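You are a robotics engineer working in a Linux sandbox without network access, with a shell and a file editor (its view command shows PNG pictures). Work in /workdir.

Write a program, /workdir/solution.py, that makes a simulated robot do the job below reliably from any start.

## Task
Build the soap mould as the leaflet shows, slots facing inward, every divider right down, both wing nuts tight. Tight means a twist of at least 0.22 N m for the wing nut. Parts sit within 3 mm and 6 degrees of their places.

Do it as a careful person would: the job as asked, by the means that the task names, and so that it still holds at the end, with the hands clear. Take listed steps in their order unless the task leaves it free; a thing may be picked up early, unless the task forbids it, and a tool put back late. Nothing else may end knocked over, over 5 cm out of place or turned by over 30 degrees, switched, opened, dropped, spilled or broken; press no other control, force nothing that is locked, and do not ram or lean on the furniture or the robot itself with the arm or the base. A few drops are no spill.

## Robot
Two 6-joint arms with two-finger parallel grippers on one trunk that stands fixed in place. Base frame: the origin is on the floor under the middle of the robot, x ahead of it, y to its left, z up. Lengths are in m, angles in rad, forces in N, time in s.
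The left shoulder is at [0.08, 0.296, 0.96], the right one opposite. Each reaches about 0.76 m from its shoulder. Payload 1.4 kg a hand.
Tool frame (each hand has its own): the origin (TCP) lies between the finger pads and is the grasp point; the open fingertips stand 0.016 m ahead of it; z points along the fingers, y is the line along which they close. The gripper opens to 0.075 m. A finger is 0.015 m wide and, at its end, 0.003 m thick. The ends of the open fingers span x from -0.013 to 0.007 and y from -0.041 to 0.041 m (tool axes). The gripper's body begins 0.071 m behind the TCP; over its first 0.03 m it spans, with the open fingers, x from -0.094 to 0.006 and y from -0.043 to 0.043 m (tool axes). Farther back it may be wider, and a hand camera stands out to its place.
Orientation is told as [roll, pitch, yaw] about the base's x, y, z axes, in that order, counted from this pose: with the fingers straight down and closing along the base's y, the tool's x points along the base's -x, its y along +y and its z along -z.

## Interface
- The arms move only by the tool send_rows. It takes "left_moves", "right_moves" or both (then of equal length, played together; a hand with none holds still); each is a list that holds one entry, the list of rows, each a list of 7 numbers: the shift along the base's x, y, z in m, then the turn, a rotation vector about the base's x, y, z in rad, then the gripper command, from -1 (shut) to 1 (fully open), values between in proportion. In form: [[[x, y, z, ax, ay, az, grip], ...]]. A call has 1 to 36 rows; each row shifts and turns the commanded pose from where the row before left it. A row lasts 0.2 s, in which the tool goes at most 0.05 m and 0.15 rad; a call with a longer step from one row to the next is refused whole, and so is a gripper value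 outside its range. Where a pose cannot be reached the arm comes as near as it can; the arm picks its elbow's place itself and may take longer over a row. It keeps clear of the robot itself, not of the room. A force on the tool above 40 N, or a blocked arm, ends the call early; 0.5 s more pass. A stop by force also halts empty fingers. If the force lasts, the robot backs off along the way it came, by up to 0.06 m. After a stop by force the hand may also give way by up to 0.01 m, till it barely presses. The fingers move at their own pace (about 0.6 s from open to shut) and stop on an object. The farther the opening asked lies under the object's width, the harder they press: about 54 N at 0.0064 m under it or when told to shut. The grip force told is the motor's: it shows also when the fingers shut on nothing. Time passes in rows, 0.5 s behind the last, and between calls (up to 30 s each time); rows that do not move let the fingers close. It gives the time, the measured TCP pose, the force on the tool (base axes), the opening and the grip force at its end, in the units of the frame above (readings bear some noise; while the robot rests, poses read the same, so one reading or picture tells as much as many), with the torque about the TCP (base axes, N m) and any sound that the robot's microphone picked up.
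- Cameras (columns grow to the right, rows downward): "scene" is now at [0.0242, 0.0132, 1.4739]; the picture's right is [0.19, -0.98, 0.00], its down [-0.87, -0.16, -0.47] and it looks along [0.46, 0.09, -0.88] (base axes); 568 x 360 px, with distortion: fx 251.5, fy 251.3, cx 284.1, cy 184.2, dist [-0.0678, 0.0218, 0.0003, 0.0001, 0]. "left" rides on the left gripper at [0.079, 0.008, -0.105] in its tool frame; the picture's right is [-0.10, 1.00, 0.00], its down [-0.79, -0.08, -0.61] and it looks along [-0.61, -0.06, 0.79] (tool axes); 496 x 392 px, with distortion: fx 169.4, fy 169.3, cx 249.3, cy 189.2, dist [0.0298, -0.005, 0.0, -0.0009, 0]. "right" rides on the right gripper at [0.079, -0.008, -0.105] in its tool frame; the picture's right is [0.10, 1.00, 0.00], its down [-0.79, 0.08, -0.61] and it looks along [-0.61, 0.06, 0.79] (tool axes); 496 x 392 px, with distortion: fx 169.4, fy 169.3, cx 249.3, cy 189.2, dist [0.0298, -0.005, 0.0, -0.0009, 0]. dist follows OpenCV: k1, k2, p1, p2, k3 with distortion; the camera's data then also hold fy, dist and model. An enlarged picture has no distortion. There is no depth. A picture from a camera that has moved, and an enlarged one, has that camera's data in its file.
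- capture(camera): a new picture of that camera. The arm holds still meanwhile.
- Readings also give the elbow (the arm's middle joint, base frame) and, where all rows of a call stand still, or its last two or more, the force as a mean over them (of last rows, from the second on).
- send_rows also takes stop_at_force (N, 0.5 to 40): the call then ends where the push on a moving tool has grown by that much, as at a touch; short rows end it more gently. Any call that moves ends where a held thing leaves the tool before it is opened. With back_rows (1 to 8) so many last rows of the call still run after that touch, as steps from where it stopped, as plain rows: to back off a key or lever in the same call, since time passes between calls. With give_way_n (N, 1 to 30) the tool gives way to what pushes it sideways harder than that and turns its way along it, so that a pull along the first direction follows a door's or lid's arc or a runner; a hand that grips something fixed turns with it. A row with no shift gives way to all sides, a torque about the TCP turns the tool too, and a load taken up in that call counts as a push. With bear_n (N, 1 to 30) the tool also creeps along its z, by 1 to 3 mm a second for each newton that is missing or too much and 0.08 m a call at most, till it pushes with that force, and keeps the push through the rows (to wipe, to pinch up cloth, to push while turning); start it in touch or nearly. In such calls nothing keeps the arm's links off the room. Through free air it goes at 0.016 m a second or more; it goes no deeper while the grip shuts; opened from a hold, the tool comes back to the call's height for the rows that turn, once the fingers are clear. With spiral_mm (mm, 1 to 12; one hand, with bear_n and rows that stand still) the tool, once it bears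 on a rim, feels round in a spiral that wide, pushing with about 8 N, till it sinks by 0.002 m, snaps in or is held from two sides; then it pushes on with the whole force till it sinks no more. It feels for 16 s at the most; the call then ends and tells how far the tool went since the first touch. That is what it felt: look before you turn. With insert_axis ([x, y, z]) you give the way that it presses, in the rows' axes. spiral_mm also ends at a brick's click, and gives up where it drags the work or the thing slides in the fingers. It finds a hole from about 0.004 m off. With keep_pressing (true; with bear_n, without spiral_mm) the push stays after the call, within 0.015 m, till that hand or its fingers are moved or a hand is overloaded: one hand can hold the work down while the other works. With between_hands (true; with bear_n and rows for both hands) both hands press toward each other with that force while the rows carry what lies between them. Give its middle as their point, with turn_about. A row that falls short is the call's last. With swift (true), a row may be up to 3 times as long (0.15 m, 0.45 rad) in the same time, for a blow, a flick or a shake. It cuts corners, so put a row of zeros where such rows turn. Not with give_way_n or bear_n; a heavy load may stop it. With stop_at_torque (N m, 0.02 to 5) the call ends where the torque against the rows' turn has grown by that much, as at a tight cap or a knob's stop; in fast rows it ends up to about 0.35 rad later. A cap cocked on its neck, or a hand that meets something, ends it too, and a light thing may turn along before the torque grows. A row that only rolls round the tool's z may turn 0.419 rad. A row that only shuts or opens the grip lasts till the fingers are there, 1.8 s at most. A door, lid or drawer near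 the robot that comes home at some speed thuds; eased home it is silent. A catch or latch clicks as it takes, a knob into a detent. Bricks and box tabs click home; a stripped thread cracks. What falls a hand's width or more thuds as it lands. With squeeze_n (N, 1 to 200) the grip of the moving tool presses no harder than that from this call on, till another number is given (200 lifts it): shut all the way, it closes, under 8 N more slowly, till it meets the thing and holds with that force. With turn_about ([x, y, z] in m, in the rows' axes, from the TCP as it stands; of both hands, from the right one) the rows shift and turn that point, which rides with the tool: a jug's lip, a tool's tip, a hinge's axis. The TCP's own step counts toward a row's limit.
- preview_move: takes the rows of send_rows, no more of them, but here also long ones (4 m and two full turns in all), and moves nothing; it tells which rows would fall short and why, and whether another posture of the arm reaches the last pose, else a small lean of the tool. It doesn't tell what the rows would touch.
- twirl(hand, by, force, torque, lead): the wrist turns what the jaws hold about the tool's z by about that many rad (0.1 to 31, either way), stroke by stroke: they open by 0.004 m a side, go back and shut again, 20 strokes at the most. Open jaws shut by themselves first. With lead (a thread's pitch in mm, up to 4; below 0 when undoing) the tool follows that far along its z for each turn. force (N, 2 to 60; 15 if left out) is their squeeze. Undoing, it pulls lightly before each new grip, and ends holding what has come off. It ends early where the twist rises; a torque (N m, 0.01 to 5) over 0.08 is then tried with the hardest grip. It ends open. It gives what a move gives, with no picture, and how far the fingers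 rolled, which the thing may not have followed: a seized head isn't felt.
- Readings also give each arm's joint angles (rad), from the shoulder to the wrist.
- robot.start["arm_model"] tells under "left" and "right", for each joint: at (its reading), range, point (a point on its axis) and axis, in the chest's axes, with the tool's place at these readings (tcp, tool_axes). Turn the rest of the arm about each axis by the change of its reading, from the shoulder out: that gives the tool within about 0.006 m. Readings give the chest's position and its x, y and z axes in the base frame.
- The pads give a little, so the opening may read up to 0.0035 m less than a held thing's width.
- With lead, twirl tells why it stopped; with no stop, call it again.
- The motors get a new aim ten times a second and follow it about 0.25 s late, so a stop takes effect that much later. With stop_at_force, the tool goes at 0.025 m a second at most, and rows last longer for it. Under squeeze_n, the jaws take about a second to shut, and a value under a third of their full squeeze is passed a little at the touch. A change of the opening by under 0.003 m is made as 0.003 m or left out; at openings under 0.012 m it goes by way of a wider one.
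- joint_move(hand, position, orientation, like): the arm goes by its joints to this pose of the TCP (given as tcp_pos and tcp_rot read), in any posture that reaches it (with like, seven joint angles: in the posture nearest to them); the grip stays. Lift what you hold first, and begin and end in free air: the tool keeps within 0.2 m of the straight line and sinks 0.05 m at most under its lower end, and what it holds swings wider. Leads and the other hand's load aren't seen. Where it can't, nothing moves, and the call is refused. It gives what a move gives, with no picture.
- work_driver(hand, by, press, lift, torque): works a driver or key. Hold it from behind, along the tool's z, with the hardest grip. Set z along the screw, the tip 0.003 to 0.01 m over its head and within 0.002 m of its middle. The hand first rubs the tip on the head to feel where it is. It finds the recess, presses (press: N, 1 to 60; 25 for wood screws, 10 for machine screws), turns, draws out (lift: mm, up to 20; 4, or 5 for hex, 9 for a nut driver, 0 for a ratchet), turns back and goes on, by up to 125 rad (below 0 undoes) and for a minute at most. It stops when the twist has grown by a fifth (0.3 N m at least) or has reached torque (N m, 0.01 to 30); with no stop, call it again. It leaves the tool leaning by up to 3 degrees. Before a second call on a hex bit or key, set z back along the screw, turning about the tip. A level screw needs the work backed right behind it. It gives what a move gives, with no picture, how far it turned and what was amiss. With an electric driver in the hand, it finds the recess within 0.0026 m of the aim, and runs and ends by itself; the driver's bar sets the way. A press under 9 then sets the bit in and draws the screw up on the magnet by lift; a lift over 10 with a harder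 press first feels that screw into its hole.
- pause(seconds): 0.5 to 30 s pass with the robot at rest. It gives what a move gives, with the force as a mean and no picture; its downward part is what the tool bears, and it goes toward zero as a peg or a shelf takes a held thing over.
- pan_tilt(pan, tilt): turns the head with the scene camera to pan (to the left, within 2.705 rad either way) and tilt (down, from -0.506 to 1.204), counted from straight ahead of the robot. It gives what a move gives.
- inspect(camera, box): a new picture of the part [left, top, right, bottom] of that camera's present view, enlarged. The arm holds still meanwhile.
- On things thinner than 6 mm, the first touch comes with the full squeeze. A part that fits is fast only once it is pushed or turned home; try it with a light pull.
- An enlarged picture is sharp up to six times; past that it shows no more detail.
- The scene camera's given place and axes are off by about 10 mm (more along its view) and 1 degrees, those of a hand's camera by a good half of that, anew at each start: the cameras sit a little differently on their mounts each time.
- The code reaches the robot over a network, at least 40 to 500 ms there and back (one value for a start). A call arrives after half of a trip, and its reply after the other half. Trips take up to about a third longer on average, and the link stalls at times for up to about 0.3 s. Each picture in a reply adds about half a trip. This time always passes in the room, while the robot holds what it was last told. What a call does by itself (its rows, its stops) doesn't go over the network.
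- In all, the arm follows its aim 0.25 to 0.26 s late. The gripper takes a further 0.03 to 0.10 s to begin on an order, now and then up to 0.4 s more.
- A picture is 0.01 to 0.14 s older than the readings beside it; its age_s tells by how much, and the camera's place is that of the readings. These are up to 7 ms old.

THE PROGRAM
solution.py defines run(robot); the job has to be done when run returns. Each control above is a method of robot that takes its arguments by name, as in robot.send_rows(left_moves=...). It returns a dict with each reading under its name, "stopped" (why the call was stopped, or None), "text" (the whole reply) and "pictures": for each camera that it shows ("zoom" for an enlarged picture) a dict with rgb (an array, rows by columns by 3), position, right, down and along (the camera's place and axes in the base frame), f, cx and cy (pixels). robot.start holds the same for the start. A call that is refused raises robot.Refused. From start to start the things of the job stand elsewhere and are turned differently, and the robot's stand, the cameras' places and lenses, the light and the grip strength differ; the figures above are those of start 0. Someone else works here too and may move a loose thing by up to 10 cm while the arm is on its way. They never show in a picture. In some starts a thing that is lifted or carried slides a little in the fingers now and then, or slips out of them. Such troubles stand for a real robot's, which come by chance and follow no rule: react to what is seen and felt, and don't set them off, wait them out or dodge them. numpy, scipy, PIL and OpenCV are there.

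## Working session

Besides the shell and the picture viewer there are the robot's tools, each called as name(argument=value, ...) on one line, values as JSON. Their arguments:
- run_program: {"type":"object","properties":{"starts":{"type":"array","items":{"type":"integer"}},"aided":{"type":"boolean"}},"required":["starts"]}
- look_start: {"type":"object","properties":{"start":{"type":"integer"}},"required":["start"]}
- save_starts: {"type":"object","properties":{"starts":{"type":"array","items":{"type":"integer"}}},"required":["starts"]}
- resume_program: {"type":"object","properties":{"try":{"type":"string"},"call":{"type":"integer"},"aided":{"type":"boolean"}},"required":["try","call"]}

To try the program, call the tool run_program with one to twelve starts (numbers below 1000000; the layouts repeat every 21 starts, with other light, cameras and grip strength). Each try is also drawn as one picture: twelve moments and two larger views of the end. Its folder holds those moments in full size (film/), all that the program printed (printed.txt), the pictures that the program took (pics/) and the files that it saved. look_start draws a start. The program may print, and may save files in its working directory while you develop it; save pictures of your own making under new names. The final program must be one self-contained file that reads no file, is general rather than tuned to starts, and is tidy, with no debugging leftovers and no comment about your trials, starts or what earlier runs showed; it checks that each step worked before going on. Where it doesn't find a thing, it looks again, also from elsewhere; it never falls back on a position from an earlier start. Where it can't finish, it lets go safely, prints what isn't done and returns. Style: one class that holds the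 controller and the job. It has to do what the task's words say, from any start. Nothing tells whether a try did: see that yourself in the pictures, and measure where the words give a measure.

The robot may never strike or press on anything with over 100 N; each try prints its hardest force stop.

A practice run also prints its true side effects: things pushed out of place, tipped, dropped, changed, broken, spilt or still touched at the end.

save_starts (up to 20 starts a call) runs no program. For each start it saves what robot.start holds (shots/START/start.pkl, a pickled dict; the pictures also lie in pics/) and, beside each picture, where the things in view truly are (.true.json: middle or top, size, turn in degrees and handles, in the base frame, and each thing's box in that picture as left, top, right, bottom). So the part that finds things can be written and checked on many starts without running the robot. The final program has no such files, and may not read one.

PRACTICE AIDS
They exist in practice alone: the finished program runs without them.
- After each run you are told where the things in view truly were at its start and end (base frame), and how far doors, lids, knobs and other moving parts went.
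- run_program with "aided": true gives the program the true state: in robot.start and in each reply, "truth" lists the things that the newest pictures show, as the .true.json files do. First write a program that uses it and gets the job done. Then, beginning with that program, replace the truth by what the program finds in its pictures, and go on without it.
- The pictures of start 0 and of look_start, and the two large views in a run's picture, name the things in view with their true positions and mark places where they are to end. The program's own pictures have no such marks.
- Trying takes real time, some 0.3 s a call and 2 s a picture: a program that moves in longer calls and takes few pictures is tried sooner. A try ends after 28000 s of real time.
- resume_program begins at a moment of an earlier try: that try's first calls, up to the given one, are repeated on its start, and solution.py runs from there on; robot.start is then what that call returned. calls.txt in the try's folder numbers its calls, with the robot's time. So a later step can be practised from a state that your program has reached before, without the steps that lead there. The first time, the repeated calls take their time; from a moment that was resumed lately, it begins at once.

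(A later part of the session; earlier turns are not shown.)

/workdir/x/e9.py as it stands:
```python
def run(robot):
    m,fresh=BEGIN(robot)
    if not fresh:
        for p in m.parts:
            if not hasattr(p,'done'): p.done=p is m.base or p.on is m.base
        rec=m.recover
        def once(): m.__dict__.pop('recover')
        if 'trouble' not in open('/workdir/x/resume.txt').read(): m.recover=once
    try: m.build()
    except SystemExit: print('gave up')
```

```bash
cd /workdir && wc -l src/*.py x/dbg.py x/e9.py && cat src/a_geom.py src/b_arm.py src/c_vision.py
```

```text
  180 src/a_geom.py
   77 src/b_arm.py
  185 src/c_vision.py
  104 src/d_parts.py
  180 src/d_plan.py
  272 src/e_core.py
  131 src/f_find.py
   82 src/g_plan.py
  311 src/h_hand.py
  114 src/i_nut.py
   57 src/j_job.py
    4 src/z_run.py
   55 x/dbg.py
   10 x/e9.py
 1762 total
"""Builds the guest soap mould with two arms, guided by the hand cameras."""
from functools import lru_cache
from itertools import product
from types import SimpleNamespace as Record

import cv2
import numpy as np
from numpy.linalg import inv, norm
from scipy.optimize import least_squares
from scipy.spatial import ConvexHull
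from scipy.spatial.distance import cdist
from scipy.spatial.transform import Rotation

MM = 1e-3
DEG = np.pi / 180
TABLE = 0.74
UP = np.array([0.0, 0.0, 1.0])
FINGERS_DOWN = np.diag([-1.0, 1.0, -1.0])
GREEN, GREY, WHITE, LIGHT, DARK, GOLD, PURPLE, PALE = (1 << bit for bit in range(8))
ALSO_LOOKS = {GOLD: LIGHT | WHITE, WHITE: PALE, LIGHT: PALE}


# ------------------------------------------------------------------ poses

def turn(vector):
    """Rotation matrix of a rotation vector, or of each of many."""
    vector = np.asarray(vector, float)
    return cv2.Rodrigues(vector)[0] if vector.ndim == 1 else Rotation.from_rotvec(vector).as_matrix()


def turn_of(matrix):
    """Rotation vector of a rotation matrix or a pose."""
    return Rotation.from_matrix(matrix[..., :3, :3]).as_rotvec()


def unit(v):
    return v / np.maximum(norm(v, axis=-1, keepdims=True), 1e-12)


def pose(place=(0, 0, 0), axes=np.eye(3)):
    result = np.zeros(max(np.shape(place)[:-1], axes.shape[:-2]) + (4, 4))
    result[..., :3, :3], result[..., :3, 3], result[..., 3, 3] = axes, place, 1
    return result


def level(x, y, z, yaw=0.0):
    """Upright pose."""
    return pose((x, y, z), turn(UP * yaw))


def yaw_of(frame):
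    return np.arctan2(frame[1, 0], frame[0, 0])


def wrap(angle, period=2 * np.pi):
    return (angle + period / 2) % period - period / 2


def apply(frame, points):
    return np.asarray(points) @ frame[:3, :3].T + frame[:3, 3]


def moved(frame, shift=(0, 0, 0), spin=(0, 0, 0)):
    """The pose shifted, and turned about its own origin, in the outer axes."""
    return pose(frame[:3, 3] + shift, turn(spin) @ frame[:3, :3])


def raised(frames, height):
    return pose(UP * height) @ frames


def about(point, spin, shift=(0, 0, 0)):
    """The motion that turns about a point and then shifts."""
    return pose(np.add(point, shift), turn(spin)) @ pose(np.negative(point))


def gap(start, end):
    """Shift and turn that lead from one pose to another, in the outer axes."""
    spin = turn_of(end[..., :3, :3] @ start[..., :3, :3].swapaxes(-1, -2))
    return np.concatenate([end[..., :3, 3] - start[..., :3, 3], spin], -1)


# ------------------------------------------------------------------ shapes

def box(x0, x1, y0, y1, z0, z1):
    return np.array([[x, y, z] for x in (x0, x1) for y in (y0, y1) for z in (z0, z1)], float)


def upright_plate(outline, half):
    return np.array([[x, y, z] for x, z in outline for y in (-half, half)], float)


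def rod(x, radius, z0, z1, sides=16):
    angles = np.arange(sides) * 2 * np.pi / sides
    radius *= (1 + 1 / np.cos(np.pi / sides)) / 2
    return np.array([[x + radius * np.cos(a), radius * np.sin(a), z] for a in angles for z in (z0, z1)])


def hull_planes(corners):
    planes = ConvexHull(corners).equations
    return planes[np.sort(np.unique(planes.round(6) + 0.0, axis=0, return_index=True)[1])]


def depth_in(planes, points):
    """How deep each point lies in a union of convex solids; negative outside."""
    heights = points @ planes[..., :3].reshape(-1, 3).T + planes[..., 3].ravel()
    return -heights.reshape(len(points), *planes.shape[:2]).max(2).min(1)


def make_shape(name, colour, solids, rings=(), metal=(), step=3.0):
    """A union of convex solids (corners in mm) with points sampled along its edges.

    rings are rims of holes as (z, radius, side); metal names the solids of no set colour.
    """
    faces = [hull_planes(corners) for corners in solids]
    most = max(map(len, faces))
    planes = np.array([np.vstack([f] + [f[:1]] * (most - len(f))) for f in faces])
    rows = []
    for index, (corners, face) in enumerate(zip(solids, faces)):
        touches = np.abs(corners @ face[:, :3].T + face[:, 3]) < 1e-3
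        for a, b in zip(*np.tril_indices(len(face), -1)):
            ends = np.flatnonzero(touches[:, a] & touches[:, b])
            if len(ends) > 1:
                first, run = corners[ends[0]], corners[ends[-1]] - corners[ends[0]]
                count = max(1, round(norm(run) / step))
                rows += [np.r_[first + t * run, unit(run), face[a, :3], face[b, :3], index, ends[0], ends[-1], t]
                         for t in (np.arange(count) + 0.5) / count]
    rows = np.array(rows)
    at, along, one, two, source = np.split(rows, [3, 6, 9, 12], 1)
    corner = (one * two).sum(1)
    filled = [depth_in(planes, at + 0.05 * way) > 0 for way in (one + two, one - two, two - one)]
    filled[1:] = [np.where(np.abs(corner) > 0.05, filled[0], f) for f in filled[1:]]
    convex = ~(filled[0] | filled[1] | filled[2])
    keep = convex | (filled[0] & (filled[1] != filled[2]))
    out = unit(np.where(convex[:, None], one + two, np.where(filled[1][:, None], two - one, one - two)))
    table = np.c_[at * MM, along, one, two, out, convex, corner > 0.8, np.isin(source[:, 0], metal)][keep]
    for z, radius, side in rings:
        for a in np.arange(16) * np.pi / 8:
            spoke = np.array([np.cos(a), np.sin(a), 0])
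            row = np.r_[(radius * spoke + z * UP) * MM, np.cross(UP, spoke), np.tile(side * UP, 3), 0, 0, 0]
            table = np.vstack([table, row])
    planes[..., 3] *= MM
    corners = np.vstack(solids) * MM
    return Record(name=name, colour=colour, planes=planes, solids=[s * MM for s in solids], source=source[keep],
                  corners=corners, low=corners.min(0), high=corners.max(0), middle=(corners.min(0) + corners.max(0)) / 2,
                  at=table[:, 0:3], along=table[:, 3:6], one=table[:, 6:9], two=table[:, 9:12], out=table[:, 12:15],
                  convex=table[:, 15] > 0, round=table[:, 16] > 0, metal=table[:, 17] > 0)


def crossed(shape, points, eye):
    """Which of the lines from the points to the eye pass through the shape (all in its frame)."""
    result = np.zeros(len(points), bool)
    run = eye - points
    run[np.abs(run) < 1e-12] = 1e-12
    a, b = (shape.low - points) / run, (shape.high - points) / run
    near = np.flatnonzero(np.minimum(a, b).max(1).clip(0) < np.maximum(a, b).min(1).clip(None, 1))
    if len(near):
        normals = shape.planes[..., :3].reshape(-1, 3).T
        size = (len(near), *shape.planes.shape[:2])
        height = (points[near] @ normals).reshape(size) + shape.planes[..., 3]
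        slope = (run[near] @ normals).reshape(size)
        slope[np.abs(slope) < 1e-12] = 1e-12
        cut = -height / slope
        enter, leave = np.where(slope < 0, cut, 0).max(2), np.where(slope > 0, cut, 1).min(2)
        result[near] = (enter.clip(0) < leave.clip(None, 1)).any(1)
    return result


def clearance(one, one_pose, two, two_pose, beyond=0.03):
    """About how far two shapes are apart, up to a bound; negative where they overlap."""
    result = beyond
    apart = norm(apply(one_pose, one.middle) - apply(two_pose, two.middle))
    if apart > beyond + norm(one.high - one.middle) + norm(two.high - two.middle):
        return result
    for solid, frame, other, place in ((one, one_pose, two, two_pose), (two, two_pose, one, one_pose)):
        points = apply(inv(frame) @ place, other.at)
        points = points[((points > solid.low - result) & (points < solid.high + result)).all(1)]
        if len(points):
            result = min(result, -depth_in(solid.planes, points).max())
    return result


# ------------------------------------------------------------------ arms

JOINT_AXES = np.eye(3)[[2, 1, 1, 1, 2, 0]]
STRAIGHT = np.array([0, 0, np.pi / 2, 0, np.pi / 2, 0])
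REAL_JOINTS = [0, 1, 3, 4, 5, 6]
TRUNK = np.vstack([np.linspace((0, 0, 0.7), (0, 0, 1.5), 20)] +
                  [np.linspace((0, 0, 0.92), (0.06, y, 0.92), 8) for y in (-0.3, 0.3)])
ELBOW_ROOM = 0.165


def make_chain(model, chest):
    """An arm's links in the posture with a level forearm, from which all joint angles are counted here."""
    now, ranges, points, axes = (np.array(model[key], float)[REAL_JOINTS] for key in ("at", "range", "point", "axis"))
    points, axes, carry = points + chest, unit(axes), np.eye(4)
    for k in range(6):
        points[k], axes[k] = apply(carry, points[k]), carry[:3, :3] @ axes[k]
        carry = pose(points[k], turn(axes[k] * (STRAIGHT[k] - now[k]))) @ pose(-points[k]) @ carry
    sign = np.sign((axes * JOINT_AXES).sum(1))
    points[:, 1], points[4:, 0], points[4:, 2] = points[0, 1], points[4, 0], points[3, 2]
    tcp = apply(carry, np.array(model["tcp"]) + chest)
    tool = pose((tcp[0], points[0, 1], tcp[2]), (carry[:3, :3] @ np.array(model["tool_axes"]).T).round())
    limits = np.sort((ranges - STRAIGHT[:, None]) * sign[:, None], 1)
    return Record(points=points, tool=tool, limits=limits)


def forward(chain, angles):
    """The tool's pose for one or many postures."""
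    result = chain.tool
    for k in range(5, -1, -1):
        spin = turn(np.multiply.outer(angles[..., k], JOINT_AXES[k]))
        result = pose(chain.points[k] - spin @ chain.points[k], spin) @ result
    return result


def inverse(chain, tools):
    """Joint angles for one or many tool poses, and how far they stay from the arm's limits (rad)."""
    root, shoulder, elbow, wrist, centre = chain.points[:5]
    axes = tools[..., :3, :3] @ chain.tool[:3, :3].T
    reach = tools[..., :3, 3] - axes @ (chain.tool[:3, 3] - centre)
    x, y = reach[..., 0] - root[0], reach[..., 1] - root[1]
    swing = np.arctan2(y, x)
    cos, sin = np.cos(swing)[..., None], np.sin(swing)[..., None]
    ahead, aside = cos * axes[..., 0, :] + sin * axes[..., 1, :], cos * axes[..., 1, :] - sin * axes[..., 0, :]
    pitch = np.arctan2(-axes[..., 2, 0], ahead[..., 0])
    pitch = np.where(pitch < -np.pi / 2, pitch + 2 * np.pi, pitch)
    bend, roll = np.arcsin(aside[..., 0].clip(-1, 1)), np.arctan2(-aside[..., 2], aside[..., 1])
    upper, lower = (complex(*link[[0, 2]]) for link in (elbow - shoulder, wrist - elbow))
    span = (np.hypot(x, y) + root[0] - shoulder[0] + 1j * (reach[..., 2] - shoulder[2])
            - (centre[0] - wrist[0]) * np.exp(-1j * pitch))
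    fold = (np.abs(span) ** 2 - abs(upper) ** 2 - abs(lower) ** 2) / (2 * abs(upper) * abs(lower))
    third = np.arccos(fold.clip(-1, 1)) + np.angle(lower / upper)
    second = np.angle((upper + lower * np.exp(-1j * third)) / span)
    angles = np.stack([swing, second, third, pitch - second - third, bend, roll], -1)
    room = np.minimum(angles - chain.limits[:, 0], chain.limits[:, 1] - angles).min(-1)
    return angles, np.minimum(room, 3 * (0.99 - np.abs(fold)))


def skeleton(chain, angles):
    """Points along an arm's middle line, from the elbow to the fingers and on to the camera."""
    joints = [apply(forward(chain, angles * (np.arange(6) < k)) @ inv(chain.tool), chain.points[k]) for k in (2, 3, 4)]
    ends = np.vstack([joints, apply(forward(chain, angles), [(-0.044, 0, -0.08), (0, 0, 0), (0.08, 0, -0.105)])])
    return np.linspace(ends[:-1], ends[1:], 6).reshape(-1, 3)


def spaced(chain, postures, shift, spin):
    """Postures along a path through the given ones, at most a shift and a spin apart, closer at its ends."""
    fine = np.vstack([postures[:1]] + [np.linspace(a, b, 2 + int(np.abs(b - a).max() / 0.03))[1:]
                                       for a, b in zip(postures, postures[1:])])
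    tools = forward(chain, fine)
    steps = gap(tools[:-1], tools[1:])
    clock = np.r_[0, np.maximum(norm(steps[:, :3], axis=1) / shift, norm(steps[:, 3:], axis=1) / spin).cumsum()]
    pace = np.ones(int(np.ceil(clock[-1])) + 1)
    pace[[0, -1]] = 0.5
    ticks = pace.cumsum() * clock[-1] / pace.sum()
    return np.array([np.interp(ticks, clock, column) for column in fine.T]).T


# ------------------------------------------------------------------ pictures

def classify(image):
    """Flags for each pixel the colours it may have. The green table top sets the white balance."""
    image = cv2.GaussianBlur(image, (0, 0), 0.6) + 2
    r, g, b = np.moveaxis(image, 2, 0)
    table = (r < 0.89 * g) & (b < 0.88 * g) & (g > 40)
    if table.mean() > 0.03:
        r, b = r * 0.78 / np.median(r[table] / g[table]), b * 0.795 / np.median(b[table] / g[table])
    top = np.maximum(np.maximum(r, g), b)
    rich = 1 - np.minimum(np.minimum(r, g), b) / top
    bright = top / (np.median(g[table]) if table.mean() > 0.03 else np.median(top))
    hue = np.arctan2(g - b, r - g) / DEG
    green = (hue > 112) & (rich > 0.14)
    grey = (rich < 0.27) & (bright < 0.7) & ~(green & (hue > 122))
    flags = {GREEN: green,
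             GREY: cv2.morphologyEx(grey.astype(np.uint8), cv2.MORPH_OPEN, np.ones((5, 5))),
             WHITE: (rich < 0.17) & (bright > 0.7) & ~green | (image.min(2) > 215),
             PALE: (rich < 0.33) & (bright > 0.7) & ~green,
             LIGHT: (hue > 47) & (hue < 90) & (rich > 0.2) & (rich < 0.64) & (bright > 0.5),
             DARK: (hue > 10) & (hue < 49) & (rich > 0.17),
             GOLD: (hue > 47) & (hue < 105) & (rich > 0.57),
             PURPLE: (hue > -100) & (hue < -5) & (rich > 0.12)}
    return sum(mask.astype(np.uint8) * np.uint8(colour) for colour, mask in flags.items())


def make_view(picture):
    """An undistorted and labelled picture with its pinhole data."""
    rgb, f, centre = picture["rgb"], picture["f"], np.array([picture["cx"], picture["cy"]], float)
    if "dist" in picture:
        lens = np.array([[f, 0, centre[0]], [0, picture["fy"], centre[1]], [0, 0, 1]])
        ideal = np.array([[f, 0, centre[0]], [0, f, centre[1]], [0, 0, 1]])
        maps = cv2.initUndistortRectifyMap(lens, np.array(picture["dist"], float), None, ideal,
                                           rgb.shape[1::-1], cv2.CV_32FC1)
        rgb = cv2.remap(rgb, *maps, cv2.INTER_LINEAR, borderMode=cv2.BORDER_REPLICATE)
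    image = cv2.GaussianBlur(rgb.astype(np.float32), (0, 0), 0.7)
    axes = Rotation.from_matrix(np.array([picture[k] for k in ("right", "down", "along")]).T).as_matrix()
    return Record(image=image, labels=classify(image), f=f, centre=centre, size=np.array(rgb.shape[1::-1]),
                  stated=pose(picture["position"], axes))


def project(view, points):
    return view.f * points[..., :2] / points[..., 2:].clip(1e-4) + view.centre


def read_pixels(image, pixels):
    """Interpolated values of a picture at any array of pixel places."""
    flat = pixels.astype(np.float32).reshape(len(pixels), -1, 2)
    mode = cv2.INTER_NEAREST if image.dtype == np.uint8 else cv2.INTER_LINEAR
    values = cv2.remap(image, flat[..., 0], flat[..., 1], mode, borderMode=cv2.BORDER_REPLICATE)
    return values.reshape(pixels.shape[:-1] + image.shape[2:])


def edges_in_sight(shape, frame, scene):
    """The edge points of a shape that the camera sees, and which of them border on another colour.

    frame is the shape's pose and scene a list of (shape, pose), all in the camera's frame.
    """
    eye = inv(frame)[:3, 3]
    sight = unit(eye - shape.at)
    one, two = (shape.one * sight).sum(1), (shape.two * sight).sum(1)
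    rim = (one * two < 0) & shape.convex
    seen = np.where(shape.round, rim, (np.maximum(one, two) > 0.02) | ~shape.convex)
    index = np.flatnonzero(seen & (np.abs((shape.along * sight).sum(1)) < 0.97))
    points = apply(frame, shape.at[index] + 0.15 * MM * shape.out[index])
    across = unit(np.cross(shape.along[index], sight[index]))
    across *= np.where((across * shape.out[index]).sum(1) < 0, -1, 1)[:, None]
    beyond = 3 * apply(frame, shape.at[index] + 1.0 * MM * across)
    hidden, outline = np.zeros(len(index), bool), rim[index] & ~shape.metal[index]
    for other, place in scene:
        back = inv(place)
        hidden |= crossed(other, apply(back, points), back[:3, 3])
        if other.colour == shape.colour:
            outline[outline] = ~crossed(other, apply(back, beyond[outline]), back[:3, 3])
    return index[~hidden], across[~hidden], outline[~hidden]


def search_edges(view, shape, frame, sight, reach):
    """Looks across each edge point, up to reach pixels each way, for steps of the right colours."""
    index, across, outline = sight
    points = apply(frame, shape.at[index])
    pixels = project(view, points)
    ok = (points[:, 2] > 0.02) & (pixels > 4).all(1) & (pixels < view.size - 5).all(1) & (outline | (reach <= 4))
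    if not ok.any():
        return None
    index, across, outline, points, pixels = index[ok], across[ok], outline[ok], points[ok], pixels[ok]
    along = unit(project(view, points + 0.1 * MM * shape.along[index] @ frame[:3, :3].T) - pixels)
    normal = along[:, ::-1] * (-1, 1)
    outward = project(view, points + 0.1 * MM * across @ frame[:3, :3].T) - pixels
    normal *= np.sign((normal * outward).sum(1))[:, None]
    steps = np.arange(-reach - 3, reach + 4)
    line = pixels[:, None] + steps[:, None] * normal[:, None]
    profile = sum(read_pixels(view.image, line + k * along[:, None]) for k in (-1.5, 0, 1.5)) / 3
    shade = profile.mean(2, keepdims=True)
    profile += (profile - shade) * 200 / (shade + 20)
    labels = read_pixels(view.labels, line)
    slope = norm(profile[:, 2:] - profile[:, :-2], axis=2)
    before, here, after = slope[:, 1:-3], slope[:, 2:-2], slope[:, 3:-1]
    own = labels & (shape.colour | ALSO_LOOKS.get(shape.colour, 0)) > 0
    grey = (labels & GREY > 0) & ~own
    inner, outer = own[:, :-6] | own[:, 1:-5], labels[:, 6:] & shape.colour > 0
    covered = grey[:, :-6] | grey[:, 6:]
    right = np.where(outline[:, None], inner & ~outer, inner | outer) & ~covered | shape.metal[index, None]
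    weight = np.where((here > before) & (here >= after) & (here > 6) & right, (here / 30).clip(0, 1), 0)
    fine = (0.5 * (before - after) / (before - 2 * here + after).clip(None, -1e-6)).clip(-0.5, 0.5)
    return Record(view=view, index=index, normal=normal, weight=weight, counts=outline & ~covered[:, reach],
                  found=steps[3:-3] + fine + (pixels * normal).sum(1)[:, None])


def narrowing(pixels):
    """Search reaches that close in from an error of so many pixels."""
    return [round(reach) for reach in min(pixels, 50) * 0.62 ** np.arange(6) if reach > 4.5] + [4, 3, 2, 2]


def fit(views, camera, doubt, bodies, covers=(), reaches=(12, 8, 6, 4, 3, 2, 2)):
    """Moves the camera and the bodies until their edges lie on those of the pictures.

    doubt is the covariance of the camera's pose. A body has a shape, a pose, and a slack for each shift and
    turn in its own axes; a held one is posed in the camera's frame, as are the covers, which only hide things.
    Each body is given its match (the share of its outline found), its support (the points found) and a score.
    """
    start, rest = camera, [body.pose for body in bodies]
    prior = np.diag(np.concatenate([np.zeros(6)] + [1 / np.square(body.slack) for body in bodies]))
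    prior[:6, :6] = inv(doubt)

    def frame_of(body):
        return body.pose if body.held else inv(camera) @ body.pose

    for reach in reaches:
        scene = [(body.shape, frame_of(body)) for body in bodies]
        searches = []
        for k, (shape, frame) in enumerate(scene):
            sight = edges_in_sight(shape, frame, scene + list(covers))
            searches += [(k, s) for view in views if (s := search_edges(view, shape, frame, sight, reach))]
        for _ in range(3):
            drift = np.concatenate([gap(start, camera)] +
                                   [gap(np.eye(4), inv(r) @ body.pose) for r, body in zip(rest, bodies)])
            matrix, pull = prior.copy(), -prior @ drift
            tally = np.zeros((len(bodies), 4))
            for k, s in searches:
                body, frame, rows = bodies[k], frame_of(bodies[k]), np.arange(len(s.index))
                local = body.shape.at[s.index]
                points = apply(frame, local)
                scale = s.view.f / points[:, 2].clip(0.01)
                noise = np.hypot(max(0.7, reach / 2.5), 0.15 * MM * scale)
                misses = s.found - (project(s.view, points) * s.normal).sum(1)[:, None]
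                weights = s.weight * np.exp(-0.5 * (misses / noise[:, None]) ** 2)
                best = weights.argmax(1)
                s.miss, s.trust = misses[rows, best], weights[rows, best]
                good = (s.weight[rows, best] > 0) & (np.abs(s.miss) < 1.5 * noise)
                tally[k] += (good & s.counts).sum(), s.counts.sum(), good.sum(), (s.trust - 0.3).sum()
                push = np.c_[s.normal, -(s.normal * points[:, :2]).sum(1) * scale / s.view.f] * scale[:, None]
                outer, inner = push @ camera[:3, :3].T, push @ frame[:3, :3]
                s.slopes = np.c_[-outer, -np.cross(points @ camera[:3, :3].T, outer), inner, np.cross(local, inner)]
                s.slopes[:, :6] *= not body.held
                slots = np.r_[0:6, 6 + 6 * k:12 + 6 * k]
                weighted = s.slopes.T * (s.trust / (2 * noise) ** 2)
                matrix[np.ix_(slots, slots)] += weighted @ s.slopes
                pull[slots] += weighted @ s.miss
            step = np.linalg.solve(matrix, pull).reshape(-1, 6)
            camera = moved(camera, step[0, :3], step[0, 3:])
            for body, change in zip(bodies, step[1:]):
                body.pose = body.pose @ pose(change[:3], turn(change[3:]))
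    for body, (found, wanted, support, score) in zip(bodies, tally):
        body.match, body.outline, body.support, body.score = found / max(wanted, 1), wanted, support, score
    return Record(camera=camera, doubt=inv(matrix), searches=searches)


def made_out(bodies):
    """Whether some fitted bodies, taken together, are really in the pictures."""
    return (sum((body.match - (0.35 if body.shape.colour == GOLD else 0.55)) * body.outline for body in bodies) > 0
            and sum(body.support for body in bodies) >= 25)


def silhouette(view, shape, frame, shrink=1):
    """Mask of the pixels that a shape covers, in the picture reduced by a factor."""
    mask = np.zeros(-(-view.size[::-1] // shrink), np.uint8)
    for corners in shape.solids:
        points = apply(frame, corners)
        if points[:, 2].min() > 0.01:
            pixels = (project(view, points) / shrink).clip(-5000, 5000)
            cv2.fillConvexPoly(mask, cv2.convexHull((8 * pixels).round().astype(np.int32)), 1, shift=3)
    return mask
```

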